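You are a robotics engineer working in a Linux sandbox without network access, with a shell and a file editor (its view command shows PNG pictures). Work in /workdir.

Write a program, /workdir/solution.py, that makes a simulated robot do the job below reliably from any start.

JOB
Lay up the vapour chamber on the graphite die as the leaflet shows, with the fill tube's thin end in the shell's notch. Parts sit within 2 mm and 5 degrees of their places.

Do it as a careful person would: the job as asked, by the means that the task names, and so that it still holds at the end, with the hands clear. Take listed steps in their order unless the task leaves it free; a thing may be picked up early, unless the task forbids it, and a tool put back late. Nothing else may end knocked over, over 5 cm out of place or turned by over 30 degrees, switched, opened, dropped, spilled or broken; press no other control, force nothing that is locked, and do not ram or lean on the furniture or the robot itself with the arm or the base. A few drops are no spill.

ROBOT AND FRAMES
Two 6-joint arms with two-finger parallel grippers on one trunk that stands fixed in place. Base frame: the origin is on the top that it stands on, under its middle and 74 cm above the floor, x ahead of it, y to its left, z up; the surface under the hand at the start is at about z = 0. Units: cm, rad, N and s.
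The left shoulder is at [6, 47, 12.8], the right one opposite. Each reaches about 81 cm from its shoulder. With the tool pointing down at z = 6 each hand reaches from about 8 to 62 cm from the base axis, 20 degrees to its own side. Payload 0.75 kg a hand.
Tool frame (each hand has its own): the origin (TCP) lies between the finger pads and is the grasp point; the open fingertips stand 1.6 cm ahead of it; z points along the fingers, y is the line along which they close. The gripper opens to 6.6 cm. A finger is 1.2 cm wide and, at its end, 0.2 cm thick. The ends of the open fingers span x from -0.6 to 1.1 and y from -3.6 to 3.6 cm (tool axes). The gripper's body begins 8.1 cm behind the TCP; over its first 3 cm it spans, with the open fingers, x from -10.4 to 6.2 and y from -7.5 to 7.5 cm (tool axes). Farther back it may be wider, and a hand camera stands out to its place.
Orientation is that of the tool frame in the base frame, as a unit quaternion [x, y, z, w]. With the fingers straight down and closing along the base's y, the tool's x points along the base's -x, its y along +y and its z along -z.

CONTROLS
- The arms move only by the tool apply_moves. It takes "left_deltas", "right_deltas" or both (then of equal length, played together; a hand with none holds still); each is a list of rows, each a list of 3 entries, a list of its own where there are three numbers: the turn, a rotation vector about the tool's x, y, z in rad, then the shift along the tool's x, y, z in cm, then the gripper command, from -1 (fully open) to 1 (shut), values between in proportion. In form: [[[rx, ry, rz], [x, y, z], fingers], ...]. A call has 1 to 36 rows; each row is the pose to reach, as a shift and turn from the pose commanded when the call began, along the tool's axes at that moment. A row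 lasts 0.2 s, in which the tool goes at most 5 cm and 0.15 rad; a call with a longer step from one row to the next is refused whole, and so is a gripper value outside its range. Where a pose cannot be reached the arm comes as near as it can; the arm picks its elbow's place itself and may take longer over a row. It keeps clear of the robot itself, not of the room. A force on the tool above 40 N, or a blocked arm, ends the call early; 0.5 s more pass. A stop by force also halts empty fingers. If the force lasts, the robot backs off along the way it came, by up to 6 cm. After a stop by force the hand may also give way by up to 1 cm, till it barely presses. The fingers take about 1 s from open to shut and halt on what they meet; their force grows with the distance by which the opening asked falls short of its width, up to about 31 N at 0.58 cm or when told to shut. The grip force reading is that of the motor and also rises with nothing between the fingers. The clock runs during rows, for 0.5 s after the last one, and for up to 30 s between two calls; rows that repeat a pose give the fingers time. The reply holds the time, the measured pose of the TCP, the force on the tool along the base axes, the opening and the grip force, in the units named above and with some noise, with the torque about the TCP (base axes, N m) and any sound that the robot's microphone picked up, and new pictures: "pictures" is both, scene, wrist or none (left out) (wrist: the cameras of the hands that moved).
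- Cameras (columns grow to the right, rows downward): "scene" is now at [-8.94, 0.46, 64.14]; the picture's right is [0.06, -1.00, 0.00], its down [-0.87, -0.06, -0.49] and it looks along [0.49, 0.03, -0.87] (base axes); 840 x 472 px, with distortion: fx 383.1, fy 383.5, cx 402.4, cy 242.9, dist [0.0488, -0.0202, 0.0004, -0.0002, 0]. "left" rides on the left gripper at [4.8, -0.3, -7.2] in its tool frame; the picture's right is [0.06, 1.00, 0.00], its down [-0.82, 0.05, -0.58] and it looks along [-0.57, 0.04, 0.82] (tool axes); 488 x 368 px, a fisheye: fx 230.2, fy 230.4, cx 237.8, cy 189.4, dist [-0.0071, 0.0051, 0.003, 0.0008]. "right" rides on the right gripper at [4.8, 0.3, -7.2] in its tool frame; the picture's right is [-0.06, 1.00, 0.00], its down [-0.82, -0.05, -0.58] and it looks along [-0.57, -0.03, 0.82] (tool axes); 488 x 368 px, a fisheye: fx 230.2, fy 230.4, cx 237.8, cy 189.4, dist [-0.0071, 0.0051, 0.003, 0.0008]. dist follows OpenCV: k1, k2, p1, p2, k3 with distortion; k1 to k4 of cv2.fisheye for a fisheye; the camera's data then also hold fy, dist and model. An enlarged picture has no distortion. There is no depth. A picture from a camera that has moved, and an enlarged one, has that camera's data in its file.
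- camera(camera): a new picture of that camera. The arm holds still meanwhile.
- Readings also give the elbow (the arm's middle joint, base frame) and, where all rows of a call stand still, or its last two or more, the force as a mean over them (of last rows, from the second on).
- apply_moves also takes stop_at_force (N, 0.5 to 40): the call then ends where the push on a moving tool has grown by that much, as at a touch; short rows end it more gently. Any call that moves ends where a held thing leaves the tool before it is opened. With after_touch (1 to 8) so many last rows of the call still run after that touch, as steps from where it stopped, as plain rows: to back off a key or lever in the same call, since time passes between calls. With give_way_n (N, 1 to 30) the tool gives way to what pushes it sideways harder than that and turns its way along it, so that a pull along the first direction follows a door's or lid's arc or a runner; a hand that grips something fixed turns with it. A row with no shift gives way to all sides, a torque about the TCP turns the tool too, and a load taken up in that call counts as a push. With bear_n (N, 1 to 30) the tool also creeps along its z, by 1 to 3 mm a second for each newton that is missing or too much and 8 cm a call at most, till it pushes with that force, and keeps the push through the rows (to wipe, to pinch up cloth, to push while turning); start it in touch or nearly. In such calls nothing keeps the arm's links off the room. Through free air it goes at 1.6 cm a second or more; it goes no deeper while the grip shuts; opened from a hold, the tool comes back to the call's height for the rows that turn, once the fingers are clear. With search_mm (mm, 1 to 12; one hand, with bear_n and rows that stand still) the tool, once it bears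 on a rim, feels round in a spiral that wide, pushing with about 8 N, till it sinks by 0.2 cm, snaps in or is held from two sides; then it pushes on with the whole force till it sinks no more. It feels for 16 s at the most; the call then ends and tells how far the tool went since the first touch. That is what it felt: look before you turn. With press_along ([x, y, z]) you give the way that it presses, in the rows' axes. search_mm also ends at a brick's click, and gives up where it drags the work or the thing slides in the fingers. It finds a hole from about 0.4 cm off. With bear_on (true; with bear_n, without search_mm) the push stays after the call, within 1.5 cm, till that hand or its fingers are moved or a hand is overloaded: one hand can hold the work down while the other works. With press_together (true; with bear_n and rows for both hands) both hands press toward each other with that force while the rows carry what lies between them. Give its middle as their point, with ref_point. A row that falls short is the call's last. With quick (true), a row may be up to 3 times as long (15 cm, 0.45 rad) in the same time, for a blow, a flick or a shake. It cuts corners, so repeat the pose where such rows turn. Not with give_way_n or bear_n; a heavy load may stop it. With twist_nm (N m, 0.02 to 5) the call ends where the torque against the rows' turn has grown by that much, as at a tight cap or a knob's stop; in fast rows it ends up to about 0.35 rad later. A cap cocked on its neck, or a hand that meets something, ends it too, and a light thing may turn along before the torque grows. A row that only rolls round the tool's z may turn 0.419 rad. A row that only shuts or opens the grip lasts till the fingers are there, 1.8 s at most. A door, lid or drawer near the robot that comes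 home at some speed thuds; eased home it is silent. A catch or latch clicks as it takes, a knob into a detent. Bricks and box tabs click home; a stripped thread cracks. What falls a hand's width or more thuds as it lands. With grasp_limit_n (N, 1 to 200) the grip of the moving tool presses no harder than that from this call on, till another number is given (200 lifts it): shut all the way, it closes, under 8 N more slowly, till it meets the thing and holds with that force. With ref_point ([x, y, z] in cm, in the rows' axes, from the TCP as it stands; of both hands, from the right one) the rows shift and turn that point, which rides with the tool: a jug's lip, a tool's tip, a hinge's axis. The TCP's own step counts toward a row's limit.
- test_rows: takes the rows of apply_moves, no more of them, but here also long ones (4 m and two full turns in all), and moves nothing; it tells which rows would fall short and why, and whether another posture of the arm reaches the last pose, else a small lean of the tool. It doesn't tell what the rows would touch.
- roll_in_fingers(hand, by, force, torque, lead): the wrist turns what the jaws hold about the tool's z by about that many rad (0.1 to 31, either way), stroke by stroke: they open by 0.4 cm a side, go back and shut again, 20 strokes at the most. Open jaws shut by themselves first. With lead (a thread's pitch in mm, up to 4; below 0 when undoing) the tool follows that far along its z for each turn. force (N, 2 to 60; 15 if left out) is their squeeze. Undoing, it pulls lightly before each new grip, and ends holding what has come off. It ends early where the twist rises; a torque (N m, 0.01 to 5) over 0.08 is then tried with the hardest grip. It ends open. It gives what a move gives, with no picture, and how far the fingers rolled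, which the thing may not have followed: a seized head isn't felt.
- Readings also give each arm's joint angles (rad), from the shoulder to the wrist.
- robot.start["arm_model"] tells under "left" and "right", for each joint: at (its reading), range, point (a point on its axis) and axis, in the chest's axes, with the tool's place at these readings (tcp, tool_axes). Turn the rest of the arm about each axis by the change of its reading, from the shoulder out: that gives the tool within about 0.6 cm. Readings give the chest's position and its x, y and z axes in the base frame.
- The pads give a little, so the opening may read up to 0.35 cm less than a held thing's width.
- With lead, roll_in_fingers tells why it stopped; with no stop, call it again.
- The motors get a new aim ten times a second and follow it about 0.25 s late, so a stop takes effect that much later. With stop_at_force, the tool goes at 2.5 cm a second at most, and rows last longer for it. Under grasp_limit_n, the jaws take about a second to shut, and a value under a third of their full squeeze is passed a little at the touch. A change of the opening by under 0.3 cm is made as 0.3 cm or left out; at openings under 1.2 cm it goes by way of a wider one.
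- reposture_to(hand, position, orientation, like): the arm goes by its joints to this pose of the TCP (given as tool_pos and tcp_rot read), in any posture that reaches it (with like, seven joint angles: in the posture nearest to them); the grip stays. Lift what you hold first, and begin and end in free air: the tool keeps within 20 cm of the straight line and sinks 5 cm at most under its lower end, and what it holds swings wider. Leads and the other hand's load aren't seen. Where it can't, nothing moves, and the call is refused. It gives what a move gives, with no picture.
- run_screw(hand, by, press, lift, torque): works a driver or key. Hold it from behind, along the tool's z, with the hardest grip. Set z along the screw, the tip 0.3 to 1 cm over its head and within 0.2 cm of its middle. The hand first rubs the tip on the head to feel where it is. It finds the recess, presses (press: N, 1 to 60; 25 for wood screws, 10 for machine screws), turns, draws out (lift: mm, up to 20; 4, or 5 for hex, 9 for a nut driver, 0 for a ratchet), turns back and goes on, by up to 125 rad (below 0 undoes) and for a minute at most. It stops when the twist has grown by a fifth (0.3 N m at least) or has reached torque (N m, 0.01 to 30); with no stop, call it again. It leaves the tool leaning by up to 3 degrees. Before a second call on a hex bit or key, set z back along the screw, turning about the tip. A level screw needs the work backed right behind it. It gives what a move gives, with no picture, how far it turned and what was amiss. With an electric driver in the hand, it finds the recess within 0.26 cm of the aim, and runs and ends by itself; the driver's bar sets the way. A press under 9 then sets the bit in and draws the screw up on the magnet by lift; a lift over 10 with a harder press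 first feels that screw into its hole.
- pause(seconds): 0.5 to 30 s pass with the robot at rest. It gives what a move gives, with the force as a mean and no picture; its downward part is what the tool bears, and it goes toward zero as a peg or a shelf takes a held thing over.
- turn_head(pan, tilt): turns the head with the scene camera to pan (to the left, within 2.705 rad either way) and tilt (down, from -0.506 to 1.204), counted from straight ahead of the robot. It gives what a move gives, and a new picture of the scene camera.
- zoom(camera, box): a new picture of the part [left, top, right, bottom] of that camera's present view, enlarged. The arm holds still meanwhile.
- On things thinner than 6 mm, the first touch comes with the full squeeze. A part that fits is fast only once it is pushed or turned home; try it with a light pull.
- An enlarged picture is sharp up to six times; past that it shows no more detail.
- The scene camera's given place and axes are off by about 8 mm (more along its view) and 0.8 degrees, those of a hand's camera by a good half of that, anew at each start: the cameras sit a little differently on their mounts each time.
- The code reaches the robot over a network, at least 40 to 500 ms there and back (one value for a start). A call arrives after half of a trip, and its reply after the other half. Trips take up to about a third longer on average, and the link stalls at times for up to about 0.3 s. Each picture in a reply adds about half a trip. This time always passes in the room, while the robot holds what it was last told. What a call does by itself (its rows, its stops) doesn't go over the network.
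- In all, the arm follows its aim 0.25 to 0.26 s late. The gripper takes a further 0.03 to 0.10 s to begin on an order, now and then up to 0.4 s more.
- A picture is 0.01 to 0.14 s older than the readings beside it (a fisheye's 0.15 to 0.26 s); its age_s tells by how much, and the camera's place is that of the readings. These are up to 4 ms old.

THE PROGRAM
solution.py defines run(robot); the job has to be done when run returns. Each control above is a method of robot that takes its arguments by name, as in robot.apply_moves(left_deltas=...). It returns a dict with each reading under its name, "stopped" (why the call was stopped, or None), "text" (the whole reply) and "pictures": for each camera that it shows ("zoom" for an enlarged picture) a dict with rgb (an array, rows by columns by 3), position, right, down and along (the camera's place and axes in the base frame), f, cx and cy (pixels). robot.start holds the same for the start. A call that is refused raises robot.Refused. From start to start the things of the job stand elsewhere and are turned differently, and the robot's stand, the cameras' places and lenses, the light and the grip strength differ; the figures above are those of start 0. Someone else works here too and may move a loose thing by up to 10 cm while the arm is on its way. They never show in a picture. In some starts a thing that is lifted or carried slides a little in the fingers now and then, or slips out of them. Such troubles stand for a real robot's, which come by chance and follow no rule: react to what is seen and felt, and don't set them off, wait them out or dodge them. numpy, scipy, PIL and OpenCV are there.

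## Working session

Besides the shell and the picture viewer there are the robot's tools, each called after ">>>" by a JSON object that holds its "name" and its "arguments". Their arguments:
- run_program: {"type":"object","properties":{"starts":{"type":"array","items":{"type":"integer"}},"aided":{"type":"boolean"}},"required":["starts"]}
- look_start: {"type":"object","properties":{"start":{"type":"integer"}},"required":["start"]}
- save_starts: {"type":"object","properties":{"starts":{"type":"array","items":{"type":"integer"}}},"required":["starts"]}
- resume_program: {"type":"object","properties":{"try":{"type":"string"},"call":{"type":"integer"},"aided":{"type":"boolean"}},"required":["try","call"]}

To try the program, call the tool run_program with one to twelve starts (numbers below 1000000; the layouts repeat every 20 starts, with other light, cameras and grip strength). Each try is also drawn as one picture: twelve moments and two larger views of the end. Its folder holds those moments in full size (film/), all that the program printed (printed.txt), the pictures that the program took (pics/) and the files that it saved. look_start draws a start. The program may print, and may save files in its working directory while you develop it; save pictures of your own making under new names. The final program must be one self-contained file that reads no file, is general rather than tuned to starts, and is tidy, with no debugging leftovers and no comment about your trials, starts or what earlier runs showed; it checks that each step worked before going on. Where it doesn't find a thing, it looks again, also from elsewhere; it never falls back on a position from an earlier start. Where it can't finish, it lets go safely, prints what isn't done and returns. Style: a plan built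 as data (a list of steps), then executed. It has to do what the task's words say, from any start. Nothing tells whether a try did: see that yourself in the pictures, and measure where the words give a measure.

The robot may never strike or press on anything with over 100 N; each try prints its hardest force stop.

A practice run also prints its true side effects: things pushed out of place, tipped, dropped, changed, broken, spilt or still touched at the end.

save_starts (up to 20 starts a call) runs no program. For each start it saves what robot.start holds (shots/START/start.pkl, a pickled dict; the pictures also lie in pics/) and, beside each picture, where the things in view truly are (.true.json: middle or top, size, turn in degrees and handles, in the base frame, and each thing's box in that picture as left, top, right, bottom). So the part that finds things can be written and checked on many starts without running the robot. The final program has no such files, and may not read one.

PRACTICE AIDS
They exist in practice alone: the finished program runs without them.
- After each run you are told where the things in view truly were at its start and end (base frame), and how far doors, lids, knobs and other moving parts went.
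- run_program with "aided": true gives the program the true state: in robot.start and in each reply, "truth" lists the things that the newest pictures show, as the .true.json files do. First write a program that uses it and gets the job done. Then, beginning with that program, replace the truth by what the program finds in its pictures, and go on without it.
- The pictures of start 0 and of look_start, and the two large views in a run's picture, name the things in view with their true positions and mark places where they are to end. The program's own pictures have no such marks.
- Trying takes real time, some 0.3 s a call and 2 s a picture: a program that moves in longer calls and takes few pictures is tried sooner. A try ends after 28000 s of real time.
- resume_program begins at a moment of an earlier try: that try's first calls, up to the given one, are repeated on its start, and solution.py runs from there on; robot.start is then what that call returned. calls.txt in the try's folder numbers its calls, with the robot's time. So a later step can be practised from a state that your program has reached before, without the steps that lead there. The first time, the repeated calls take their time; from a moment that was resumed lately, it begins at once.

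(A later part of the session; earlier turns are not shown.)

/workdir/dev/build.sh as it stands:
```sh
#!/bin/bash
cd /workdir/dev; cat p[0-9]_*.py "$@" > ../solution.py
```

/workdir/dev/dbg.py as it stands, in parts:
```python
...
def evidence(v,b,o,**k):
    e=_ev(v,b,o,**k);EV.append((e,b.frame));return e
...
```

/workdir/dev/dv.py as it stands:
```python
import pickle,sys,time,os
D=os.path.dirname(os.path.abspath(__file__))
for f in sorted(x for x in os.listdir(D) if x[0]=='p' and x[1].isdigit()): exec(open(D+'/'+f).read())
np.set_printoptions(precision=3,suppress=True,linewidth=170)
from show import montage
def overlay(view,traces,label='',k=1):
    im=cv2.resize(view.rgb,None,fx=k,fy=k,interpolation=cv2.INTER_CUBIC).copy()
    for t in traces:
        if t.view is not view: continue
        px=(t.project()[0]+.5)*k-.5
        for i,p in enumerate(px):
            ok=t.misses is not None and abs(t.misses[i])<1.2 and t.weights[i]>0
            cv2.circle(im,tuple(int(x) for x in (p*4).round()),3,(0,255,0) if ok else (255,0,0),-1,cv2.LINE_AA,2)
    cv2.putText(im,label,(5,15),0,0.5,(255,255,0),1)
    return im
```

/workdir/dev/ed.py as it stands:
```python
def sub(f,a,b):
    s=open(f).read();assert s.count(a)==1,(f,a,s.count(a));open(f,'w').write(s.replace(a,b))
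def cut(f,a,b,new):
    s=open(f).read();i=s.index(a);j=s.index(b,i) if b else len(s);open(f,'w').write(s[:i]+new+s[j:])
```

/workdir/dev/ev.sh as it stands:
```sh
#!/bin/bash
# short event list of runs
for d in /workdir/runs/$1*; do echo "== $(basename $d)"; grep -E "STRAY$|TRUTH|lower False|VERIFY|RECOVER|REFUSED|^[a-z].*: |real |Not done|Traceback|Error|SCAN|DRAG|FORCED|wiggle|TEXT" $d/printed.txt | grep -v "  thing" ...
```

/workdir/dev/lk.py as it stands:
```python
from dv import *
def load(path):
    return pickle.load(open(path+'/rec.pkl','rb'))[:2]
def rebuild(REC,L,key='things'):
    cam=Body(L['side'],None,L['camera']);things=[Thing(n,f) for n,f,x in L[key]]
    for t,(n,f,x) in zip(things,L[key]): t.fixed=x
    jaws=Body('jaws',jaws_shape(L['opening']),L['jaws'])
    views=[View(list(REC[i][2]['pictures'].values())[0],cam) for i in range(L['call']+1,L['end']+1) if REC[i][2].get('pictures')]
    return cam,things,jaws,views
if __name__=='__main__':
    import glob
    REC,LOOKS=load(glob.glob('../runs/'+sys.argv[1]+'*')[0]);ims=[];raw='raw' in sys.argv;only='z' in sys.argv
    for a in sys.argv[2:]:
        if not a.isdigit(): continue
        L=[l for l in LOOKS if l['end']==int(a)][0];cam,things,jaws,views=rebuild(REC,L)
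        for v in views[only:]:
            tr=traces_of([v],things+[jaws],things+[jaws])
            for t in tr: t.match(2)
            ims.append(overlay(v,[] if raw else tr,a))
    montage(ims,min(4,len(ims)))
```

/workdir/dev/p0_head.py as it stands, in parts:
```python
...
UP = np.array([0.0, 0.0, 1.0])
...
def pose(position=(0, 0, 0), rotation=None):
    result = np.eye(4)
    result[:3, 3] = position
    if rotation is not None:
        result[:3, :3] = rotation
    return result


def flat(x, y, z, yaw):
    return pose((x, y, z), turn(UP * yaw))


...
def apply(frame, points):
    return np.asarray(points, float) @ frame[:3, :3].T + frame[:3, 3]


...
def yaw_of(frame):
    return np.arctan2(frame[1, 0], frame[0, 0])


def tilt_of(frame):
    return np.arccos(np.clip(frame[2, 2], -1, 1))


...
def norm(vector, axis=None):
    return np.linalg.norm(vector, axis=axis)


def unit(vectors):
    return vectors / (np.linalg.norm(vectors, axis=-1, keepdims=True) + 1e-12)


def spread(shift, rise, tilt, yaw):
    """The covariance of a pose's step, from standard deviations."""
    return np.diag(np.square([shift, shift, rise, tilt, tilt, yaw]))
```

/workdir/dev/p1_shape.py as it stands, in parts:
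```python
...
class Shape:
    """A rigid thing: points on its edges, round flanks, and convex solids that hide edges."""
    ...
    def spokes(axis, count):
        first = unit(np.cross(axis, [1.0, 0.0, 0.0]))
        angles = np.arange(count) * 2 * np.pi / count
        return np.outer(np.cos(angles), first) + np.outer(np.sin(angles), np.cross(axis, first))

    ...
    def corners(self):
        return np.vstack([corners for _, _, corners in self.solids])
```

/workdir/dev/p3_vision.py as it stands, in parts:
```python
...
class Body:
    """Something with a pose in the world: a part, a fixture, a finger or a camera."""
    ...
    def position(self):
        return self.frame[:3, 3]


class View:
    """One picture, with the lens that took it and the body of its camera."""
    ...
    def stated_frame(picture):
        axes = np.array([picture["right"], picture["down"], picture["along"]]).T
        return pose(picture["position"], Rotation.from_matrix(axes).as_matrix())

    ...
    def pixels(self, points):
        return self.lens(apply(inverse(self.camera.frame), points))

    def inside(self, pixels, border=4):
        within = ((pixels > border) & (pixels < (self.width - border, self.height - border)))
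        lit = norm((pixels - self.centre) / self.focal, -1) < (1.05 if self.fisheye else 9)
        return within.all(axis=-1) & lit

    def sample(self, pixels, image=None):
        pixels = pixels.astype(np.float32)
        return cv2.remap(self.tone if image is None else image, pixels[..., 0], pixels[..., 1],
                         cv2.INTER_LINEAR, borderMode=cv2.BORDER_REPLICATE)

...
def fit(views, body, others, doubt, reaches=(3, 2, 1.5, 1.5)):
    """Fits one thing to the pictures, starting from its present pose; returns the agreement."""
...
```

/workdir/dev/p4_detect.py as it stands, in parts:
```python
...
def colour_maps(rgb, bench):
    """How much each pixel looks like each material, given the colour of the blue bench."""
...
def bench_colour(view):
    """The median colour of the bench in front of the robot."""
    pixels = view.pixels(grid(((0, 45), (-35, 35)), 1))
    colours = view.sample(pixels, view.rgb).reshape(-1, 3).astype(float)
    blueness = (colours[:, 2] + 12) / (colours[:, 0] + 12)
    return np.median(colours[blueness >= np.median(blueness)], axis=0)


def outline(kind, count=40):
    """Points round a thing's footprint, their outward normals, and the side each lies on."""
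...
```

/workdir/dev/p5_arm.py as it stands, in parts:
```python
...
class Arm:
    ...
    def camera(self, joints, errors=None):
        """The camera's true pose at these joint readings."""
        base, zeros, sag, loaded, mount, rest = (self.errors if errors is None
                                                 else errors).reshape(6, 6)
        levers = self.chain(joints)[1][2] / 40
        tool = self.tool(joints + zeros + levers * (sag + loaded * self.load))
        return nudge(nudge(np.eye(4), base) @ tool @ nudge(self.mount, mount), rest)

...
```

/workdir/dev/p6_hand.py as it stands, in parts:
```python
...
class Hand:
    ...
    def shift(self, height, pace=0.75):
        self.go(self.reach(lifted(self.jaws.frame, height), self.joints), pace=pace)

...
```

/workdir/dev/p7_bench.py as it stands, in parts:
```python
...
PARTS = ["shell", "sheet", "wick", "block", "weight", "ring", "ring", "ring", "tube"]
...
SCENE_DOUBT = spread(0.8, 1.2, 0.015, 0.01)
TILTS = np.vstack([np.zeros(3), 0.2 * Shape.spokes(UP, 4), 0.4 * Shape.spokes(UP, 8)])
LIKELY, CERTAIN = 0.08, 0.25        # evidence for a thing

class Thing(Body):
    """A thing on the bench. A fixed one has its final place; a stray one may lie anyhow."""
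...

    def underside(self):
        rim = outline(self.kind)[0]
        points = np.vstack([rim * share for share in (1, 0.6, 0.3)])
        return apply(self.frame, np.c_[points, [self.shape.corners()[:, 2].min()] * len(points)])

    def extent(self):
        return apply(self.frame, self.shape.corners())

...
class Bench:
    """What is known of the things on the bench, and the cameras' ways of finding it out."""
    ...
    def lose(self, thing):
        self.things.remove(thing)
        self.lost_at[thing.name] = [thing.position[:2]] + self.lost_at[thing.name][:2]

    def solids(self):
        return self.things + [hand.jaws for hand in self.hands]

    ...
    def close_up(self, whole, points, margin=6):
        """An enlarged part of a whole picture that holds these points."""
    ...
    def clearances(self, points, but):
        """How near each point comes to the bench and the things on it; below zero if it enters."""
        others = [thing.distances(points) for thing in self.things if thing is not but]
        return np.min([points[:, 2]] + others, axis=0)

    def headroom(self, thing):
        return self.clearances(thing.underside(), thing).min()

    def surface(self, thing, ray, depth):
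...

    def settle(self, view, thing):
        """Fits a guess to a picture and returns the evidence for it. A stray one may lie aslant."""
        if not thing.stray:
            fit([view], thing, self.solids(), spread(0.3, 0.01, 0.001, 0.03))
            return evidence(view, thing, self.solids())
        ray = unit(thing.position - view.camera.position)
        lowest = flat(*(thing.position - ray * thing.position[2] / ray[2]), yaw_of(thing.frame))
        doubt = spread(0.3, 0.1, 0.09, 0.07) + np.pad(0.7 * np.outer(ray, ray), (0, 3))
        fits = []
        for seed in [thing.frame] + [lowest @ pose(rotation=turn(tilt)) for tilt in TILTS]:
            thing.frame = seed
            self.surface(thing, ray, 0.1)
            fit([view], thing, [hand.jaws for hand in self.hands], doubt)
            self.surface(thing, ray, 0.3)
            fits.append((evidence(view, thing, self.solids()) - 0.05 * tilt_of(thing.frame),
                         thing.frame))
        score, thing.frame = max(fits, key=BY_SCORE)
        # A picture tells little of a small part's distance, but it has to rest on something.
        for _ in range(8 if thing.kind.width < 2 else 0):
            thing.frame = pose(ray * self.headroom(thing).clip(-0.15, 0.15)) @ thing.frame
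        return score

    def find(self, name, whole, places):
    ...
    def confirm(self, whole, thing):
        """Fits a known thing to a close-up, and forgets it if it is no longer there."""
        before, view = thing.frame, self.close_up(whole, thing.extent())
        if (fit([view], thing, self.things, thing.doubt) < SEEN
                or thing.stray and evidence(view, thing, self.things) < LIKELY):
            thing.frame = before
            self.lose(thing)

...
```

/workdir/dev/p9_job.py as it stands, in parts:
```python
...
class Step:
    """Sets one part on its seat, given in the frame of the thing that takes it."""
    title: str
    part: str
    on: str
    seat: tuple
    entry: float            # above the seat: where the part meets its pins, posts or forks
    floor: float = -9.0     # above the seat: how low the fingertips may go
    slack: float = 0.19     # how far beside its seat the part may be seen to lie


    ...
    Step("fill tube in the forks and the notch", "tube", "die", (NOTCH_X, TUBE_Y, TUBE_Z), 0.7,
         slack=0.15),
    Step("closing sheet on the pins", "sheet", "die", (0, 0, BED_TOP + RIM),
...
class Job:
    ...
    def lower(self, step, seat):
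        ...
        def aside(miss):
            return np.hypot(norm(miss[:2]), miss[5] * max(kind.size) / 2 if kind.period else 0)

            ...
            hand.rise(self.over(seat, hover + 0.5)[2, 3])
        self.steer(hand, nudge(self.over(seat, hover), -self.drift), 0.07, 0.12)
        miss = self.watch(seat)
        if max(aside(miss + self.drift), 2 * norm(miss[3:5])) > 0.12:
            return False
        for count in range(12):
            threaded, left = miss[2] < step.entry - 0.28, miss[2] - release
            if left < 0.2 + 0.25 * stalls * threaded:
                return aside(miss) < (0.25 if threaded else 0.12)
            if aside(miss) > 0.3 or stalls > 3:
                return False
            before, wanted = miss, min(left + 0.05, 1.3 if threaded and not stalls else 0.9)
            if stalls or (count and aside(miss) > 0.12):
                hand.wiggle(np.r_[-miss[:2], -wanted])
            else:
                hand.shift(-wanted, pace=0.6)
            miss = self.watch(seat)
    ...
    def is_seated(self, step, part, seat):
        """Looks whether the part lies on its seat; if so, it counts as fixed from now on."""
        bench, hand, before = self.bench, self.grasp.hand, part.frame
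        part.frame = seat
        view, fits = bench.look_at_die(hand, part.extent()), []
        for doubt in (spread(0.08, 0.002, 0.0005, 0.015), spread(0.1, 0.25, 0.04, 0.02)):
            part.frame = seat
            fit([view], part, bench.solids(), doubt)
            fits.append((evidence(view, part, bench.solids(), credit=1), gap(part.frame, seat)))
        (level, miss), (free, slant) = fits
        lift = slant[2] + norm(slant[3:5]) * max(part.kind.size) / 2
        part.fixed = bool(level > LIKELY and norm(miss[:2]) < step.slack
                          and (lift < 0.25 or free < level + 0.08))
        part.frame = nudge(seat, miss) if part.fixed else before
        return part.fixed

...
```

View /tmp/v.png

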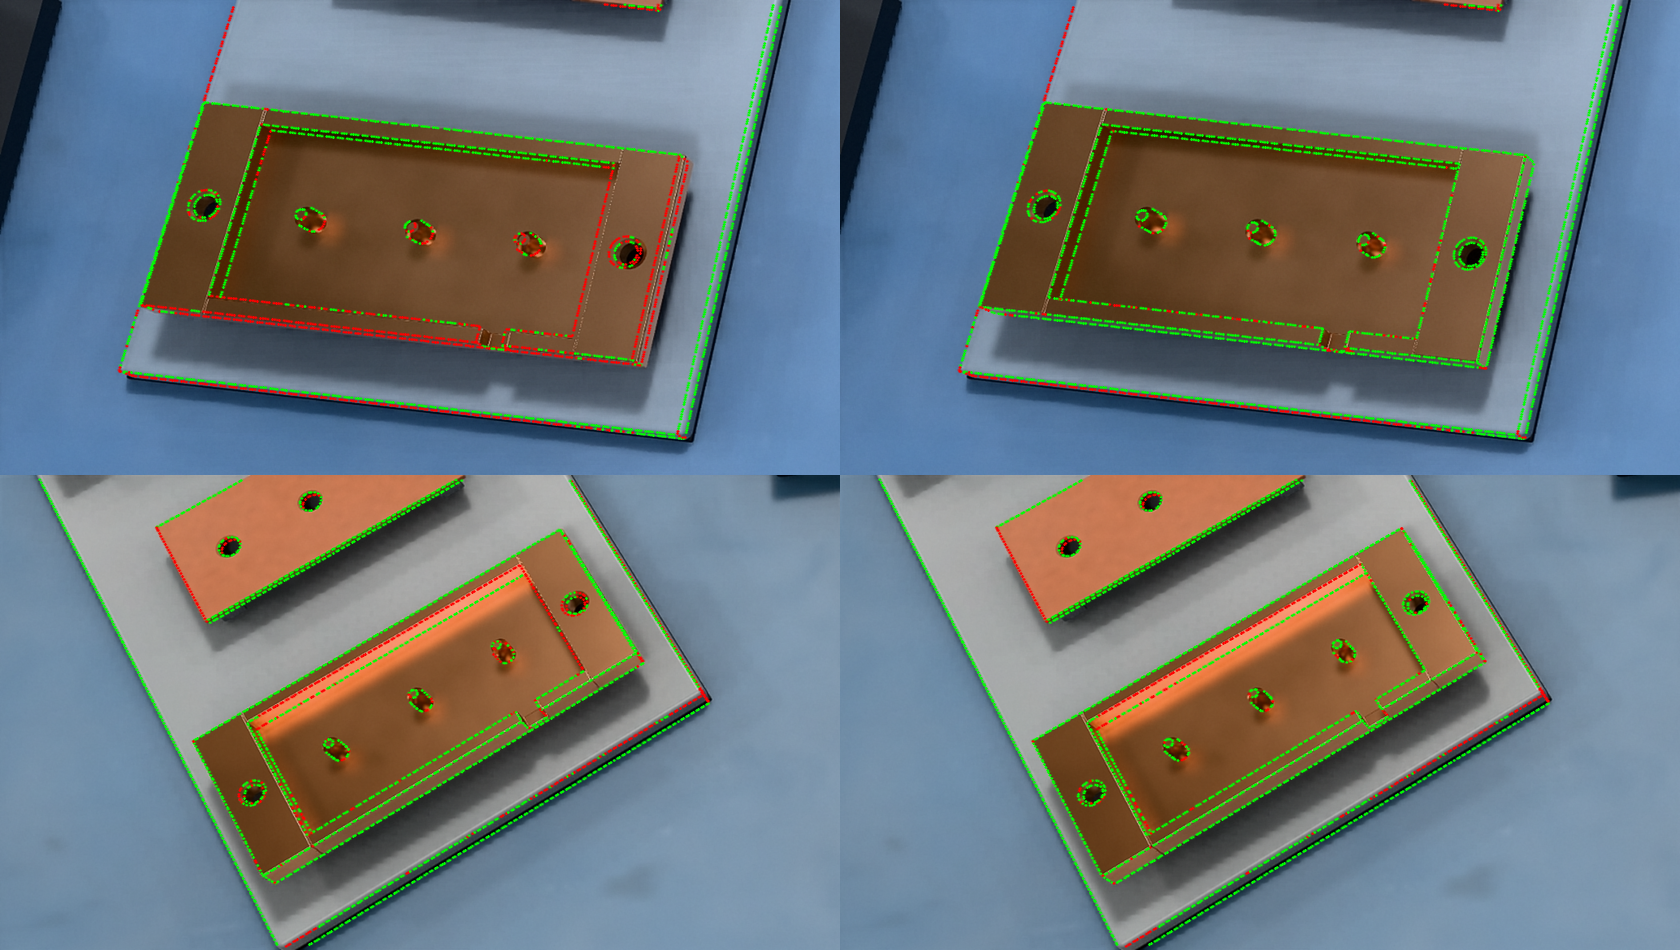

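```bash
cd /workdir/dev; export OMP_NUM_THREADS=1 OPENBLAS_NUM_THREADS=1; cat > u6.py <<'E'
from lk import *
import glob,collections
def share(view,t,colour):
    rim=outline(t.kind)[0];pts=np.vstack([rim*s for s in (0.85,0.6)])
    px=view.pixels(apply(t.frame,np.c_[pts,[t.kind.top]*len(pts)]));rgb=view.sample(px[None],view.rgb)[0]
    return np.maximum(colour_maps(rgb,colour)[t.kind.colour],rgb[:,0]>248).mean()
R=collections.defaultdict(list)
for d in sorted(glob.glob('../runs/02[12]_*')+glob.glob('../runs/01[57]_*')):
    REC,LOOKS,SURV=pickle.load(open(d+'/rec.pkl','rb'))
    colour=bench_colour(View(REC[0][2]['pictures']['scene'],Body('s',None,View.stated_frame(REC[0][2]['pictures']['scene']))))
    for k,S in enumerate(SURV):
        eye=Body('scene',None,S['eye']);things=[Thing(n,f) for n,f,x in S['things'] if not x]
        views=[View(list(REC[i][2]['pictures'].values())[0],eye) for i in range(S['call']+1,S['end']+1)][:1]
        for t in things:
            if t.name in PARTS:
                s=share(views[0],t,colour);R['scene',t.name].append(s)
                if s<0.6: print(d[-11:],'survey',S['end'],t.name,t.position,round(s,2))
    for L in LOOKS:
        if L['held'] is not None: continue
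        cam,things,jaws,views=rebuild(REC,L)
        ts=[t for t in things if t.name in PARTS and not t.fixed and norm(t.position[:2]-jaws.position[:2])<1.5 and jaws.position[2]>11]
        for t in ts:
            s=share(views[-1],t,colour);R['hand',t.name].append(s)
            if s<0.6: print(d[-11:],'look',L['end'],t.name,t.position,round(s,2))
for k in sorted(R): print(k,len(R[k]),np.percentile(R[k],[0,5,25,50]))
E
python u6.py
```

```text
015_start11 survey 16 ring [ 15.906 -17.423   1.8  ] 0.5
015_start11 survey 16 ring [ 15.415 -21.923   1.8  ] 0.54
015_start11 survey 16 ring [ 14.923 -26.425   1.8  ] 0.45
015_start11 survey 16 tube [ 10.914 -23.746   2.2  ] 0.34
/015_start2 survey 17 ring [ 18.104 -17.942   1.8  ] 0.47
/015_start2 survey 17 ring [ 16.863 -22.331   1.8  ] 0.58
/015_start2 survey 17 tube [ 12.104 -23.385   2.2  ] 0.3
/015_start7 survey 16 tube [  6.302 -26.592   2.2  ] 0.47
/015_start9 survey 16 block [ 34.536 -16.297   0.003] 0.31
/015_start9 survey 16 ring [22.459  0.553  1.8  ] 0.59
/015_start9 survey 16 ring [22.937 -3.974  1.8  ] 0.56
/015_start9 survey 16 ring [23.414 -8.502  1.8  ] 0.52
/015_start9 survey 16 tube [18.892 -6.734  2.2  ] 0.35
017_start10 survey 12 ring [ 20.055 -21.803   1.8  ] 0.57
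017_start10 survey 12 ring [ 21.111 -17.365   1.8  ] 0.54
017_start10 survey 12 ring [ 18.985 -26.237   1.8  ] 0.55
017_start10 survey 12 tube [ 15.326 -23.041   2.2  ] 0.4
017_start10 survey 46 ring [ 20.047 -21.803   1.801] 0.54
017_start10 survey 46 ring [ 21.114 -17.367   1.801] 0.56
017_start10 survey 46 ring [ 18.98  -26.238   1.801] 0.59
017_start10 survey 46 tube [ 15.323 -23.045   2.2  ] 0.39
017_start10 survey 75 ring [ 20.047 -21.803   1.801] 0.56
017_start10 survey 75 ring [ 21.115 -17.368   1.801] 0.56
017_start10 survey 75 ring [ 18.981 -26.24    1.801] 0.59
017_start10 survey 75 tube [ 15.322 -23.044   2.201] 0.39
017_start10 survey 165 ring [ 20.049 -21.805   1.802] 0.54
017_start10 survey 165 ring [ 21.116 -17.368   1.802] 0.55
017_start10 survey 165 ring [ 18.981 -26.239   1.802] 0.58
017_start10 survey 165 tube [ 15.327 -23.046   2.201] 0.4
017_start10 survey 267 ring [ 18.984 -26.239   1.802] 0.55
017_start10 survey 267 tube [ 15.328 -23.045   2.201] 0.39
017_start10 survey 267 ring [ 22.852 -13.614   0.437] 0.18
017_start10 survey 341 tube [ 15.335 -23.044   2.201] 0.4
017_start10 survey 341 ring [25.568 -9.857  1.086] 0.5
017_start10 survey 376 ring [ 18.98  -26.242   1.803] 0.59
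017_start10 survey 376 tube [ 15.324 -23.042   2.202] 0.41
017_start10 survey 376 ring [26.085 -9.999  0.239] 0.51
017_start10 survey 401 ring [ 18.987 -26.239   1.804] 0.58
017_start10 survey 401 tube [ 15.336 -23.043   2.202] 0.41
017_start10 survey 401 ring [ 26.063 -10.003   0.265] 0.51
017_start10 survey 433 ring [ 18.979 -26.241   1.804] 0.58
017_start10 survey 433 tube [ 15.328 -23.043   2.202] 0.4
017_start10 survey 433 ring [26.066 -9.992  0.271] 0.49
017_start10 survey 457 ring [ 18.989 -26.241   1.804] 0.58
017_start10 survey 457 tube [ 15.336 -23.043   2.202] 0.4
017_start10 survey 457 ring [26.011 -9.989  0.336] 0.48
017_start10 survey 481 ring [ 18.979 -26.24    1.805] 0.57
017_start10 survey 481 tube [ 15.326 -23.042   2.203] 0.41
017_start10 survey 481 ring [26.067 -9.98   0.282] 0.49
017_start10 survey 512 ring [ 18.986 -26.24    1.805] 0.58
017_start10 survey 512 tube [ 15.336 -23.043   2.203] 0.4
017_start10 survey 512 ring [25.993 -9.975  0.373] 0.47
017_start10 survey 537 ring [ 18.979 -26.243   1.806] 0.56
017_start10 survey 537 tube [ 15.328 -23.043   2.203] 0.41
017_start10 survey 537 ring [ 26.084 -10.008   0.242] 0.48
017_start10 survey 561 tube [ 15.335 -23.043   2.203] 0.41
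017_start10 survey 561 ring [ 26.012 -10.006   0.263] 0.5
/017_start4 survey 16 block [ 36.712 -20.532  -0.   ] 0.35
/017_start4 survey 16 tube [ 18.122 -13.099   2.2  ] 0.59
/017_start4 survey 49 block [ 36.712 -20.531   0.   ] 0.34
/017_start4 survey 49 tube [ 18.132 -13.095   2.2  ] 0.59
/017_start4 survey 49 shell [28.592 18.763  1.815] 0.3
/017_start4 survey 120 block [ 36.713 -20.531   0.001] 0.35
/017_start4 survey 120 tube [ 18.136 -13.104   2.201] 0.58
/017_start4 survey 120 shell [28.321 18.627  1.863] 0.28
/017_start4 survey 233 block [ 36.714 -20.531   0.001] 0.34
/017_start4 survey 233 tube [ 18.136 -13.103   2.201] 0.58
/017_start4 survey 258 block [ 36.715 -20.531   0.002] 0.34
/017_start4 survey 258 tube [ 18.136 -13.103   2.201] 0.59
/017_start4 survey 348 block [ 36.715 -20.53    0.003] 0.34
/017_start4 survey 348 tube [ 18.137 -13.103   2.201] 0.58
/017_start4 survey 419 block [ 36.716 -20.53    0.004] 0.35
/017_start4 survey 419 tube [ 18.137 -13.106   2.201] 0.56
/017_start4 survey 419 ring [29.514 14.103  1.102] 0.58
/017_start4 survey 497 block [ 36.707 -20.534   0.004] 0.35
/017_start4 survey 497 tube [ 18.091 -13.106   2.202] 0.57
/017_start4 survey 497 ring [34.6   -1.548  1.923] 0.51
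/017_start4 survey 572 block [ 36.718 -20.53    0.006] 0.35
/017_start4 survey 572 tube [ 18.09  -13.117   2.202] 0.59
/017_start4 survey 572 ring [20.76  -5.589  1.251] 0.55
/017_start4 survey 689 block [ 36.708 -20.534   0.006] 0.35
/017_start4 survey 769 block [ 36.719 -20.529   0.008] 0.35
/017_start4 survey 769 sheet [35.261  8.054  2.69 ] 0.54
/017_start4 survey 802 block [ 36.709 -20.533   0.009] 0.35
/017_start4 survey 835 block [ 36.72  -20.529   0.01 ] 0.35
/017_start4 survey 856 block [ 36.721 -20.528   0.012] 0.35
/017_start4 survey 878 block [ 36.721 -20.527   0.014] 0.35
/017_start4 survey 910 block [ 36.721 -20.527   0.016] 0.35
/017_start4 survey 933 block [ 36.721 -20.526   0.018] 0.34
/017_start4 survey 966 block [ 36.72  -20.525   0.02 ] 0.35
/017_start4 survey 999 block [ 36.72  -20.524   0.022] 0.35
/017_start6 survey 15 block [ 28.951 -29.094  -0.004] 0.49
/017_start6 survey 15 tube [  5.211 -24.108   2.2  ] 0.51
/017_start6 survey 48 block [ 28.95  -29.092  -0.009] 0.49
/017_start6 survey 48 tube [  5.207 -24.109   2.2  ] 0.52
/017_start6 survey 65 block [ 28.953 -29.093  -0.014] 0.49
/017_start6 survey 65 tube [  5.205 -24.111   2.2  ] 0.51
/017_start6 survey 150 block [ 28.956 -29.094  -0.018] 0.48
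/017_start6 survey 150 tube [  5.208 -24.112   2.201] 0.52
/017_start6 survey 222 block [ 28.959 -29.095  -0.023] 0.49
/017_start6 survey 222 tube [  5.21  -24.111   2.201] 0.51
/017_start6 survey 263 block [ 28.962 -29.097  -0.027] 0.49
/017_start6 survey 263 tube [  5.208 -24.112   2.201] 0.52
/017_start6 survey 298 block [ 28.964 -29.098  -0.031] 0.49
/017_start6 survey 298 tube [  5.208 -24.111   2.201] 0.51
/017_start6 survey 377 block [ 28.967 -29.099  -0.036] 0.49
/017_start6 survey 377 tube [  5.251 -24.111   2.201] 0.49
/017_start6 survey 377 ring [ 11.35  -15.173   0.246] 0.31
/017_start6 survey 448 block [ 28.97  -29.101  -0.04 ] 0.49
/017_start6 survey 448 tube [  5.251 -24.146   2.202] 0.48
/017_start6 survey 448 ring [15.119 -8.579  0.571] 0.43
/017_start6 survey 519 block [ 28.972 -29.102  -0.044] 0.49
/017_start6 survey 519 tube [ 11.594 -14.254   0.328] 0.01
/017_start6 survey 592 block [ 28.975 -29.104  -0.047] 0.49
/017_start6 survey 620 block [ 28.977 -29.105  -0.051] 0.49
/017_start6 survey 644 block [ 28.979 -29.106  -0.055] 0.49
/017_start6 survey 679 block [ 28.982 -29.108  -0.058] 0.49
/017_start6 survey 807 block [ 27.879 -25.29   -0.19 ] 0.4
/017_start6 look 780 block [ 28.98  -29.107  -0.058] 0.41
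/017_start6 look 810 block [ 27.872 -25.39   -0.15 ] 0.44
/017_start6 look 813 block [ 27.941 -25.239  -0.152] 0.39
/017_start6 look 954 weight [25.251  2.723  7.014] 0.59
/017_start8 survey 13 block [ 28.203 -26.542   0.   ] 0.49
/017_start8 survey 13 tube [ 14.714 -27.934   2.2  ] 0.45
/017_start8 survey 44 block [ 28.202 -26.541  -0.001] 0.48
/017_start8 survey 44 tube [ 14.717 -27.935   2.2  ] 0.46
/017_start8 survey 127 block [ 28.203 -26.542  -0.003] 0.48
/017_start8 survey 127 tube [ 14.717 -27.935   2.2  ] 0.46
/017_start8 survey 245 block [ 28.204 -26.543  -0.005] 0.48
/017_start8 survey 245 tube [ 14.698 -27.955   2.2  ] 0.45
/017_start8 survey 245 ring [49.309 58.791  0.42 ] 0.0
/017_start8 survey 251 block [ 28.206 -26.544  -0.007] 0.49
/017_start8 survey 251 tube [ 14.691 -27.954   2.2  ] 0.45
/017_start8 survey 251 ring [49.306 58.801  0.426] 0.0
/017_start8 survey 257 block [ 28.207 -26.545  -0.009] 0.49
/017_start8 survey 257 tube [ 14.69  -27.954   2.2  ] 0.46
/017_start8 survey 257 ring [49.589 58.823  0.706] 0.0
/017_start8 survey 292 block [ 28.208 -26.546  -0.011] 0.48
/017_start8 survey 292 tube [ 14.69  -27.954   2.2  ] 0.45
/017_start8 survey 319 block [ 28.21  -26.547  -0.013] 0.48
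/017_start8 survey 319 tube [ 14.69  -27.954   2.2  ] 0.46
/017_start8 survey 345 block [ 28.211 -26.548  -0.015] 0.48
/017_start8 survey 345 tube [ 14.69  -27.954   2.2  ] 0.45
/017_start8 survey 379 block [ 28.212 -26.549  -0.017] 0.49
/017_start8 survey 379 tube [ 14.69  -27.954   2.2  ] 0.45
/017_start8 survey 402 block [ 28.214 -26.55   -0.02 ] 0.48
/017_start8 survey 402 tube [ 14.69  -27.954   2.2  ] 0.46
/017_start8 survey 425 block [ 28.215 -26.551  -0.022] 0.48
/017_start8 survey 425 tube [ 14.69  -27.953   2.2  ] 0.45
021_start23 survey 15 block [ 33.444 -20.207   0.003] 0.47
021_start23 survey 15 tube [  9.087 -13.037   2.2  ] 0.24
021_start23 survey 127 block [ 33.429 -20.212   0.007] 0.47
021_start23 survey 127 tube [  9.091 -13.035   2.201] 0.23
021_start24 survey 13 block [ 36.29  -22.066   0.001] 0.47
021_start24 survey 165 block [ 36.285 -22.077   0.002] 0.47
021_start29 survey 16 tube [19.867 -5.57   2.2  ] 0.57
021_start29 survey 98 tube [19.868 -5.571  2.2  ] 0.57
021_start29 survey 135 tube [19.87  -5.575  2.2  ] 0.58
021_start36 survey 15 ring [ 45.253 -23.708   1.8  ] 0.21
021_start36 survey 15 ring [ 48.276 -15.167   1.8  ] 0.21
021_start36 survey 15 ring [ 46.764 -19.435   1.8  ] 0.17
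021_start36 survey 15 tube [ 41.98  -20.215   2.2  ] 0.28
021_start36 look 392 block [ 27.272 -40.381   0.006] 0.55
022_start20 survey 15 tube [ 15.447 -25.386   2.2  ] 0.54
022_start21 survey 16 block [ 35.799 -17.292   0.002] 0.45
022_start21 survey 16 tube [ 18.702 -12.806   2.2  ] 0.41
022_start21 survey 52 block [ 35.785 -17.275   0.004] 0.46
022_start21 survey 52 tube [ 18.688 -12.811   2.2  ] 0.41
022_start21 survey 389 block [ 35.784 -17.276   0.006] 0.45
022_start21 survey 479 block [ 35.783 -17.277   0.008] 0.45
022_start25 survey 16 tube [ 19.977 -30.091   2.2  ] 0.55
022_start25 survey 105 tube [ 19.976 -30.088   2.199] 0.57
022_start25 survey 143 tube [ 19.975 -30.088   2.199] 0.56
022_start31 survey 375 sheet [ 7.943 22.899  0.105] 0.0
022_start31 survey 396 sheet [ 11.141 -21.747  -0.052] 0.0
022_start31 survey 422 sheet [ 7.876 22.947 -0.007] 0.0
022_start31 survey 490 sheet [ 7.876 22.882  0.18 ] 0.0
022_start31 survey 512 sheet [ 11.157 -21.88   -0.142] 0.0
022_start31 survey 543 sheet [ 11.158 -21.879  -0.147] 0.0
022_start31 survey 574 sheet [ 11.186 -21.948  -0.166] 0.0
022_start31 survey 635 sheet [ 7.876 22.879  0.188] 0.0
022_start31 survey 809 sheet [ 7.875 22.882  0.181] 0.0
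022_start31 survey 867 sheet [ 11.142 -21.856  -0.003] 0.0
022_start31 look 379 sheet [ 7.577 23.277  2.389] 0.0
022_start31 look 400 sheet [ 11.408 -22.084   2.773] 0.0
022_start31 look 404 sheet [ 11.896 -22.44    4.663] 0.0
022_start31 look 468 sheet [ 11.697 -21.294   2.381] 0.0
022_start31 look 472 sheet [ 11.672 -21.352   2.224] 0.0
022_start31 look 494 sheet [ 8.208 23.162  2.248] 0.0
022_start31 look 516 sheet [ 11.468 -22.113   3.248] 0.0
022_start31 look 520 sheet [ 11.509 -21.775   2.377] 0.0
022_start31 look 551 sheet [ 11.438 -21.821   2.223] 0.0
022_start31 look 617 sheet [ 11.175 -21.744   0.561] 0.0
022_start31 look 639 sheet [ 7.592 23.228  2.374] 0.0
022_start31 look 701 sheet [  1.976 -16.441   1.967] 0.0
022_start31 look 787 sheet [ 11.424 -21.8     1.735] 0.0
022_start31 look 854 sheet [ 11.898 -21.882   3.578] 0.0
022_start31 look 858 sheet [ 11.078 -21.847  -0.01 ] 0.0
022_start37 survey 16 ring [ 17.436 -20.218   1.8  ] 0.45
022_start37 survey 16 ring [ 20.516 -28.695   1.8  ] 0.42
022_start37 survey 16 ring [ 18.977 -24.457   1.8  ] 0.39
022_start37 survey 16 tube [ 15.739 -28.067   2.2  ] 0.23
022_start37 survey 373 block [ 28.531 -24.458   0.487] 0.39
022_start37 survey 396 block [ 33.159 -26.497   0.07 ] 0.49
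022_start39 survey 16 block [ 32.856 -30.461   0.001] 0.47
022_start39 survey 16 tube [ 17.265 -27.877   2.2  ] 0.46
022_start39 look 371 block [ 32.826 -30.459   0.001] 0.38
('hand', 'block') 19 [0.38  0.386 0.635 0.856]
('hand', 'ring') 84 [0.95  0.975 1.    1.   ]
('hand', 'sheet') 51 [0.    0.    0.    0.914]
('hand', 'shell') 33 [0.745 0.791 0.844 0.934]
('hand', 'tube') 26 [0.706 0.824 0.949 0.95 ]
('hand', 'weight') 31 [0.587 0.682 0.988 1.   ]
('hand', 'wick') 36 [0.95  0.95  0.95  0.956]
('scene', 'block') 99 [0.308 0.345 0.454 0.49 ]
('scene', 'ring') 183 [0.    0.421 0.582 0.712]
('scene', 'sheet') 94 [0.    0.    0.989 1.   ]
('scene', 'shell') 27 [0.28  0.458 0.994 1.   ]
('scene', 'tube') 70 [0.012 0.258 0.408 0.458]
('scene', 'weight') 102 [0.978 1.    1.    1.   ]
('scene', 'wick') 37 [0.878 0.964 0.995 1.   ]
```

```bash
cd /workdir/dev; export OMP_NUM_THREADS=1 OPENBLAS_NUM_THREADS=1; python - <<'E'
from ed import *
f='p7_bench.py'
sub('p0_head.py','''    return np.diag(np.square([shift, shift, rise, tilt, tilt, yaw]))
''','''    return np.diag(np.square([shift, shift, rise, tilt, tilt, yaw]))


def spread_along(shift):
    """The covariance of a pose that is in doubt along one line only, by this shift."""
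    return np.pad(np.outer(shift, shift), (0, 3))
''')
sub(f,'''TILTS = np.vstack([np.zeros(3), 0.2 * Shape.spokes(UP, 4), 0.4 * Shape.spokes(UP, 8)])
''','''TILTS = np.vstack([np.zeros(3)] + [tilt * Shape.spokes(UP, count)
                                   for tilt, count in ((0.2, 4), (0.4, 8), (0.62, 4))])
''')
cut(f,'    def underside(self):','    def extent(self):','''    def section(self, height):
        """Points spread over the footprint, at this height in the thing's own frame."""
        rim = outline(self.kind)[0]
        points = np.vstack([rim * share for share in (1, 0.6, 0.3)])
        return apply(self.frame, np.c_[points, [height] * len(points)])

''')
sub(f,'''        return self.clearances(thing.underside(), thing).min()
''','''        return self.clearances(thing.section(thing.shape.corners()[:, 2].min()), thing).min()
''')
sub(f,'''        self.lost_at[thing.name] = [thing.position[:2]] + self.lost_at[thing.name][:2]
''','''        spot = thing.position[:2]
        earlier = [other for other in self.lost_at[thing.name] if norm(other - spot) > 4]
        self.lost_at[thing.name] = [spot] + earlier[:3]
''')
cut(f,'    def settle(self, view, thing):','        fits = []\n        for seed','''    def refit(self, view, thing, doubt):
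        """Fits a thing of known height, whatever its seeming distance; returns the evidence."""
        height, ray = thing.position[2], unit(thing.position - view.camera.position)
        fit([view], thing, self.solids(), doubt + spread_along(0.5 * ray))
        score = evidence(view, thing, self.solids())
        thing.frame = pose(ray * (height - thing.position[2]) / ray[2]) @ thing.frame
        return score

    def pallor(self, view, thing):
        """From 0 to 1, how much a copper part's face lacks both its colour and a glare."""
        colours = view.sample(view.pixels(thing.section(thing.kind.top))[None], view.rgb)[0]
        share = np.maximum(colour_maps(colours, self.colour)["copper"], colours[:, 0] > 248).mean()
        return max(0.0, 1 - 4 * share) if thing.kind.colour == "copper" else 0.0

    def settle(self, view, thing):
        """Fits a guess to a picture and returns the evidence for it. A stray one may lie aslant."""
        if not thing.stray:
            return self.refit(view, thing, spread(0.3, 0.01, 0.001, 0.03))
        ray = unit(thing.position - view.camera.position)
        lowest = flat(*(thing.position - ray * thing.position[2] / ray[2]), yaw_of(thing.frame))
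        doubt = (spread(0.3, 0.1, 0.09, 0.07) + spread_along(0.84 * ray)
                 + spread_along(0.05 * thing.kind.size[0] * lowest[:3, 0]))
''')
sub(f,'''            thing.frame = pose(ray * self.headroom(thing).clip(-0.15, 0.15)) @ thing.frame
        return score
''','''            thing.frame = pose(ray * self.headroom(thing).clip(-0.15, 0.15)) @ thing.frame
        return score - 0.15 * self.pallor(view, thing)
''')
cut(f,'        before, view = thing.frame, self.close_up(whole, thing.extent())','            thing.frame = before\n','''        before, view = thing.frame, self.close_up(whole, thing.extent())
        if self.refit(view, thing, thing.doubt) < (LIKELY if thing.stray else 0):
''')
E
cat > u7.py <<'E'
from dv import *
import glob
class R: pass
def bench(REC,S,key='things'):
    r=R();r.start=REC[0][2];b=Bench(r);b.eye.frame=S['eye'];b.touched=True
    for n,f,x in S[key]:
        t=Thing(n,f);t.fixed=x;b.things.append(t)
    for h in b.hands: h.jaws.frame=pose((0,80,30))
    return b
if __name__=='__main__':
    REC,LOOKS,SURV=pickle.load(open('../runs/022_start31/rec.pkl','rb'))
    S=[s for s in SURV if s['end']==375][0];b=bench(REC,S);b.things=[t for t in b.things if t.name!='sheet'];ims=[]
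    for i,xyz,yaw in ((367,(22.9,6.4,1.5),176),(367,(20.9,6,5),176),(369,(10.9,-21.4,0.8),85),(374,(8,22.8,0.8),176)):
        v=View(REC[i][2]['pictures']['zoom'],b.eye);t=Thing('sheet',flat(*xyz,np.radians(yaw)),True);t0=time.time()
        s=b.settle(v,t);print(i,s,t.position,np.degrees(tilt_of(t.frame)),b.pallor(v,t),time.time()-t0)
    for d in sorted(glob.glob('../runs/02[12]_*')):
        REC,LOOKS,SURV=pickle.load(open(d+'/rec.pkl','rb'));out=[]
        for S in SURV[:3]:
            b=bench(REC,S);views=[View(list(REC[i][2]['pictures'].values())[0],b.eye) for i in range(S['call']+1,S['end']+1)][1:]
            if S is SURV[0]: b.things=b.things[:3]
            for t in b.things:
                vs=[v for v in views if v.inside(v.pixels(t.extent()),0).all()]
                if vs and not(t.fixed and S is not SURV[0]): out.append((round(b.refit(max(vs,key=lambda v:v.focal[0]),t,t.doubt),2),t.name[:4]))
        print(d[-7:],len(out),*['%.2f %s'%o for o in sorted(out)[:5]])
E
python u7.py
```

```text
367 0.31848862127429295 [24.488  6.175  3.428] 33.111552775824144 0.0 5.8960771560668945
367 -0.008473052876301913 [22.325  6.231  4.343] 17.611244295973343 0.0 5.735821485519409
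369 -0.03552432969976803 [ 11.327 -20.007  -0.153] 0.6887458005207991 1.0 4.176678657531738
374 -0.046728045723790815 [ 7.941 22.903  0.096] 1.5798106472839415 1.0 4.090920925140381
start23 15 0.25 pegg 0.26 pegg 0.27 pegg 0.30 ribb 0.33 shee
start24 15 0.30 ribb 0.30 shee 0.33 weig 0.35 weig 0.37 die
start29 23 0.25 weig 0.26 pegg 0.26 weig 0.27 pegg 0.27 pegg
start36 9 0.27 pegg 0.29 pegg 0.31 weig 0.32 die 0.33 ribb
start20 3 0.30 pegg 0.35 die 0.46 ribb
start21 20 0.29 weig 0.29 weig 0.30 ribb 0.31 shel 0.33 shee
start25 23 0.25 ribb 0.25 ribb 0.29 pegg 0.30 pegg 0.30 pegg
start31 18 0.11 shee 0.31 wick 0.34 pegg 0.34 pegg 0.34 ribb
start37 11 0.32 weig 0.33 weig 0.34 die 0.34 pegg 0.34 ribb
start39 3 0.36 pegg 0.40 die 0.45 ribb
```

```bash
cd /workdir/dev; export OMP_NUM_THREADS=1 OPENBLAS_NUM_THREADS=1; python - <<'E'
from ed import *
f='p9_job.py'
sub(f,'''    slack: float = 0.19     # how far beside its seat the part may be seen to lie
''','''    guided: bool = True     # whether those centre it from all sides
''')
sub(f,'slack=0.15)','guided=False)')
sub(f,'return aside(miss) < (0.25 if threaded else 0.12)','return aside(miss) < (0.25 if threaded and step.guided else 0.12)')
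sub(f,'norm(miss[:2]) < step.slack','norm(miss[:2]) < (0.19 if step.guided else 0.15)')
E
awk '/PLACE pressure/{p=1} p{print} /PICK block.*STRAY/{if(p&&++n==4)exit}' ../runs/022_start37/printed.txt | grep -v "  thing\|cand " | sed -E 's/innov \[[^]]*\] mm \[[^]]*\] deg//' | cut -c1-160; python mkres.py 022_start31:375:6:3; ./build.sh dbg.py res.py
```

```text
[356 405] PLACE pressure block on the pins [30.98 -9.68  4.44]
[357 407]    shift 9.34 [-0.3 -0.7 94.4] mm [-0.1 -0.3 -0.3] deg F [-1.2, -2.4, -7.9]
[358 411] STOPPED stopped in row 13 (right hand): the held thing left the tool; the commanded pose is now the measured one
pressure block on the pins: stopped in row 13 (right hand): the held thing left the tool; the commanded pose is now the measured one
[358 411] RECOVER {'keep_hold': True}
[359 412] LET GO None
[361 414]    grip 1.1 -> 1.1 0.1 [ 0.3 -0.1  1. ] mm [ 0.  -0.1 -0. ] deg
[362 416]    shift 2.50 [ 1.9  1.6 31.2] mm [ 0.8 -0.8 -0.3] deg F [0.3, -2.0, -6.5]
[364 418]    grip 6.6 -> 6.58 0.2 [0.2 0.1 1.5] mm [ 0.2 -0.2 -0. ] deg
[373 422]    fit block [ 28.53 -24.46   0.49] yaw 38 tilt 3 0.422
[373 422] PICK block right cost 0.54 tips [0.  0.  0.6] [ 0.  0. -1.] at [ 28.53 -24.46   0.49] tilt 3 STRAY
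[377 432]    fit block [ 28.63 -24.45   0.42] yaw -142 tilt 3 0.448
[377 432] look r [ 28.62 -24.34  11.8 ]   die:0.77 pegg:0.44 weig:0.58 bloc:0.75  6.2s
[377 432] PICK block right cost 0.41 tips [0.  0.  0.6] [ 0.  0. -1.] at [ 28.61 -24.52   0.37] tilt 3 STRAY
[381 437]    fit block [ 28.62 -24.44   0.37] yaw -142 tilt 3 0.442
[381 437] look r [ 28.61 -24.57  11.98]   die:0.76 pegg:0.43 weig:0.59 bloc:0.75  6.1s
[381 437]    room 0.77
[385 443] look r [ 28.62 -24.59   6.24]    4.6s
pressure block on the pins: the block is not where it was
[385 443] RECOVER {'keep_hold': True}
[387 447]    shift 5.79 [-0.8 -0.4 58.4] mm [ 0.   0.1 -0. ] deg F [-0.7, 0.0, -5.3]
[396 451]    fit block [ 33.16 -26.5    0.07] yaw 36 tilt 0 0.437
[396 451] PICK block right cost 1.99 tips [-1.54  0.    0.6 ] [ 0.  0. -1.] at [ 33.16 -26.5    0.07] tilt 0 STRAY
[400 461]    fit block [ 33.25 -26.5    0.01] yaw -144 tilt 0 0.429
[400 461] look r [ 34.43 -25.43  12.08]   die:0.76 weig:0.70 bloc:0.73  6.9s
[400 461] PICK block right cost 2.77 tips [-1.54  0.    0.6 ] [ 0.  0. -1.] at [ 33.22 -26.58  -0.01] tilt 0 STRAY
resume 022_start31 call 361 clock 472.2 361 472.2 s reposture_to
```

>>> {"name": "resume_program", "arguments": {"try": "022_start31", "call": 361, "aided": true}}

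```text
start 31: the program ran to its end; ended at 888 s after 228 calls; force stops 0; side effects: none; picture: runs/023_start31/film.png
truly, at the start (base frame, cm): milled shell middle [6.4, 27.0, 2.3], turned -94.0 degrees; holed wick middle [14.9, 26.4, 1.9], turned -94.0 degrees; sintered ring middle [16.3, -17.4, 2.0], turned -96.0 degrees; sintered ring middle [15.8, -21.9, 2.0], turned -96.0 degrees; sintered ring middle [15.3, -26.4, 2.0], turned -96.0 degrees; fill tube middle [11.4, -23.7, 2.2], turned -96.0 degrees; closing sheet middle [23.3, 25.7, 1.9], turned -94.0 degrees; pressure block middle [1.3, -16.8, 1.5], turned 67.0 degrees; ring weight middle [25.2, -16.4, 1.3], turned 89.0 degrees; lay-up leaflet middle [40.7, -1.1, 13.3], turned -94.0 degrees; pegged board middle [13.2, -21.6, 1.1], turned -96.0 degrees; ribbed board middle [14.9, 26.4, 0.9], turned -94.0 degrees; mesh roll middle [48.0, -47.0, 8.0], turned -80.0 degrees; shell carton middle [44.5, 50.0, 5.5], turned -86.0 degrees
truly, at the end (base frame, cm): milled shell middle [20.0, 0.0, 3.9], turned -90.0 degrees; sintered ring middle [20.1, 0.0, 4.0], turned -90.0 degrees; sintered ring middle [20.0, 2.8, 4.0], turned -90.0 degrees; fill tube middle [15.0, -2.5, 3.9], turned -90.0 degrees; closing sheet middle [20.0, 0.0, 4.3], turned 90.0 degrees; pressure block middle [20.0, -0.1, 6.0], turned -90.0 degrees; ring weight middle [20.0, -0.1, 7.4], turned 22.0 degrees; shell carton middle [44.5, 50.0, 5.5], turned -86.0 degrees; mesh roll middle [48.0, -47.0, 8.0], turned -80.0 degrees; mesh roll middle [46.5, -56.5, 8.0], turned -105.0 degrees; ribbed board middle [14.9, 26.4, 0.9], turned -94.0 degrees; pegged board middle [13.3, -21.6, 1.1], turned -96.0 degrees
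block's peg [20.08  0.79  6.05]
[193 840]    shift 9.93 [-0.8 -2.5 94.1] mm [-0.9  0.4 -0.3] deg F [0.2, 0.7, -9.8]
[194 841]    shift 0.52 [-0.7 -1.4  1. ] mm [-0.4  0.2 -0. ] deg F [-0.4, -0.6, -9.5]
[198 845] look r [13.68  1.75 10.73] innov [-0.8 -0.  -0.9] mm [ 0.1 -0.2 -0. ] deg  die:0.67 shel:0.28 weig:0.69 tube:0.60 shee:0.27 bloc:0.69 hold [-0.   -0.01  1.16] d [ 0.2 -0.1 -0.1] mm [ 0.   0.1 -0. ] deg MISS [-64.    9.5  35.2] mm [-0.5  0.1  0.2] deg 5.8s
[200 851]    stroke [ 1.5 -0.6 -3.6] mm [-0.4 -0.  -0.2] deg
[201 853]    stroke [-0.4 -0.8 -4.4] mm [-0.5  0.2  0.1] deg
[202 854]    stroke [-1.6  1.1 -1.6] mm [-0.2  0.1  0.1] deg
[205 856] look r [19.98  0.92  9.55] innov [0.7 0.2 0.1] mm [-0.   0.3 -0.2] deg  die:0.80 shel:0.63 weig:0.67 shee:0.39 bloc:0.66 hold [-0.01 -0.01  1.15] d [-0.  0. -0.] mm [ 0. -0.  0.] deg MISS [-1.   1.3 23.5] mm [-0.2  0.4 -0.1] deg 6.1s
[206 860]    stroke [-0.1 -0.  -0.2] mm [-0.2  0.3  0.1] deg
[209 861] look r [20.06  0.75  8.74] innov [-0.1 -0.3 -0.9] mm [-0.1  0.1  0.1] deg  die:0.75 shel:0.57 weig:0.65 shee:0.65 bloc:0.73 hold [-0.01 -0.01  1.15] d [ 0. -0.  0.] mm [ 0.  0. -0.] deg MISS [-0.2 -0.4 15.4] mm [-0.3  0.4  0.2] deg 5.9s
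[210 864]    shift -0.90 [ 0.1  0.1 -7.5] mm [ 0. -0.  0.] deg F [0.6, 1.0, 0.6]
[213 865] look r [20.06  0.72  7.88] innov [-0.1 -0.3 -1.2] mm [-0.1  0.1  0.1] deg  die:0.77 weig:0.64 shee:0.64 bloc:0.69 hold [-0.01 -0.01  1.16] d [-0.  0.  0.] mm [-0. -0.  0.] deg MISS [-0.2 -0.7  6.7] mm [-0.3  0.5  0.3] deg 15.7s
[214 868]    shift -0.72 [-0.1 -0.3 -5.4] mm [ 0.2 -0.1 -0. ] deg F [1.5, 4.1, 0.3]
[217 870] look r [20.07  0.7   7.32] innov [ 0.2  0.1 -0.3] mm [ 0.1 -0.   0. ] deg  die:0.75 weig:0.64 shee:0.67 bloc:0.62 hold [-0.01 -0.01  1.15] d [ 0.  0. -0.] mm [-0.  0.  0.] deg MISS [-0.1 -0.9  1.1] mm [-0.1  0.4  0.2] deg 14.6s
[217 870]   lower True
[217 870] LET GO [20.07  0.7   6.16]
[219 874]    grip 5.9 -> 5.89 0.1 [ 0.5 -0.6 -0.6] mm [-0.1 -0.1  0. ] deg
[220 875]    shift 2.50 [-0.1 -1.1 27.6] mm [-0.2  0.1  0. ] deg F [0.6, 0.0, -5.4]
[222 878]    grip 6.6 -> 6.59 0.0 [-0.3 -1.   0.9] mm [-0.2  0.   0. ] deg
[225 879] look r [20.07  0.48 10.13] innov [-0.1  0.4  0.2] mm [0.1 0.  0. ] deg  die:0.65 shel:0.61 weig:0.21 shee:0.76 bloc:0.58  3.9s
[225 879] VERIFY weight True | 0.43 [ 0.2 -0.7  0. ] mm [0. 0. 0.] deg | 0.46 [ 0.1 -0.8  0.3] mm [ 0.1  0.2 -0. ] deg
[226 882]    shift 1.87 [ 0.3 -0.8 21.9] mm [-0.1  0.  -0. ] deg F [-0.7, 0.2, -5.7]
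[228 888] real 911 s
```

```bash
cd /workdir/dev; X="RECOVER|wiggle" W=170 ./ev.sh 023
```

```text
== 023_start31
[18 474] PICK sheet left cost 2.66 tips [ 0.    0.   -0.09] [ 0.2   0.   -0.98] at [24.47  6.17  3.47] tilt 33 STRAY
[22 576] PICK sheet left cost 2.60 tips [ 0.    0.   -0.09] [ 0.2   0.   -0.98] at [24.55  6.18  3.56] tilt 32 STRAY
[76 660] VERIFY sheet True | 0.87 [ 0.3 -0.4  0. ] mm [0. 0. 0.] deg | 0.90 [ 0.2 -0.5  0.5] mm [ 0.  -0.1  0. ] deg
pressure block on the pins: stopped in row 5 (right hand): the held thing left the tool; the commanded pose is now the measured one
[110 704] TRUTH block [([1.5, -16.9, 1.5], 67.0, 0)]
[110 704] PICK block right cost 0.35 tips [0.  0.  0.6] [ 0.  0. -1.] at [  1.74 -16.44   0.23] tilt 0 STRAY
[115 721] PICK block right cost 0.35 tips [0.  0.  0.6] [ 0.  0. -1.] at [  1.81 -16.47   0.23] tilt 0 STRAY
[175 815] VERIFY block True | 0.43 [-0.1 -0.2 -0. ] mm [ 0.  0. -0.] deg | 0.46 [-0.2 -0.3 -0.7] mm [ 0.9  0.3 -0.1] deg
[225 879] VERIFY weight True | 0.43 [ 0.2 -0.7  0. ] mm [0. 0. 0.] deg | 0.46 [ 0.1 -0.8  0.3] mm [ 0.1  0.2 -0. ] deg
[228 888] real 911 s
```

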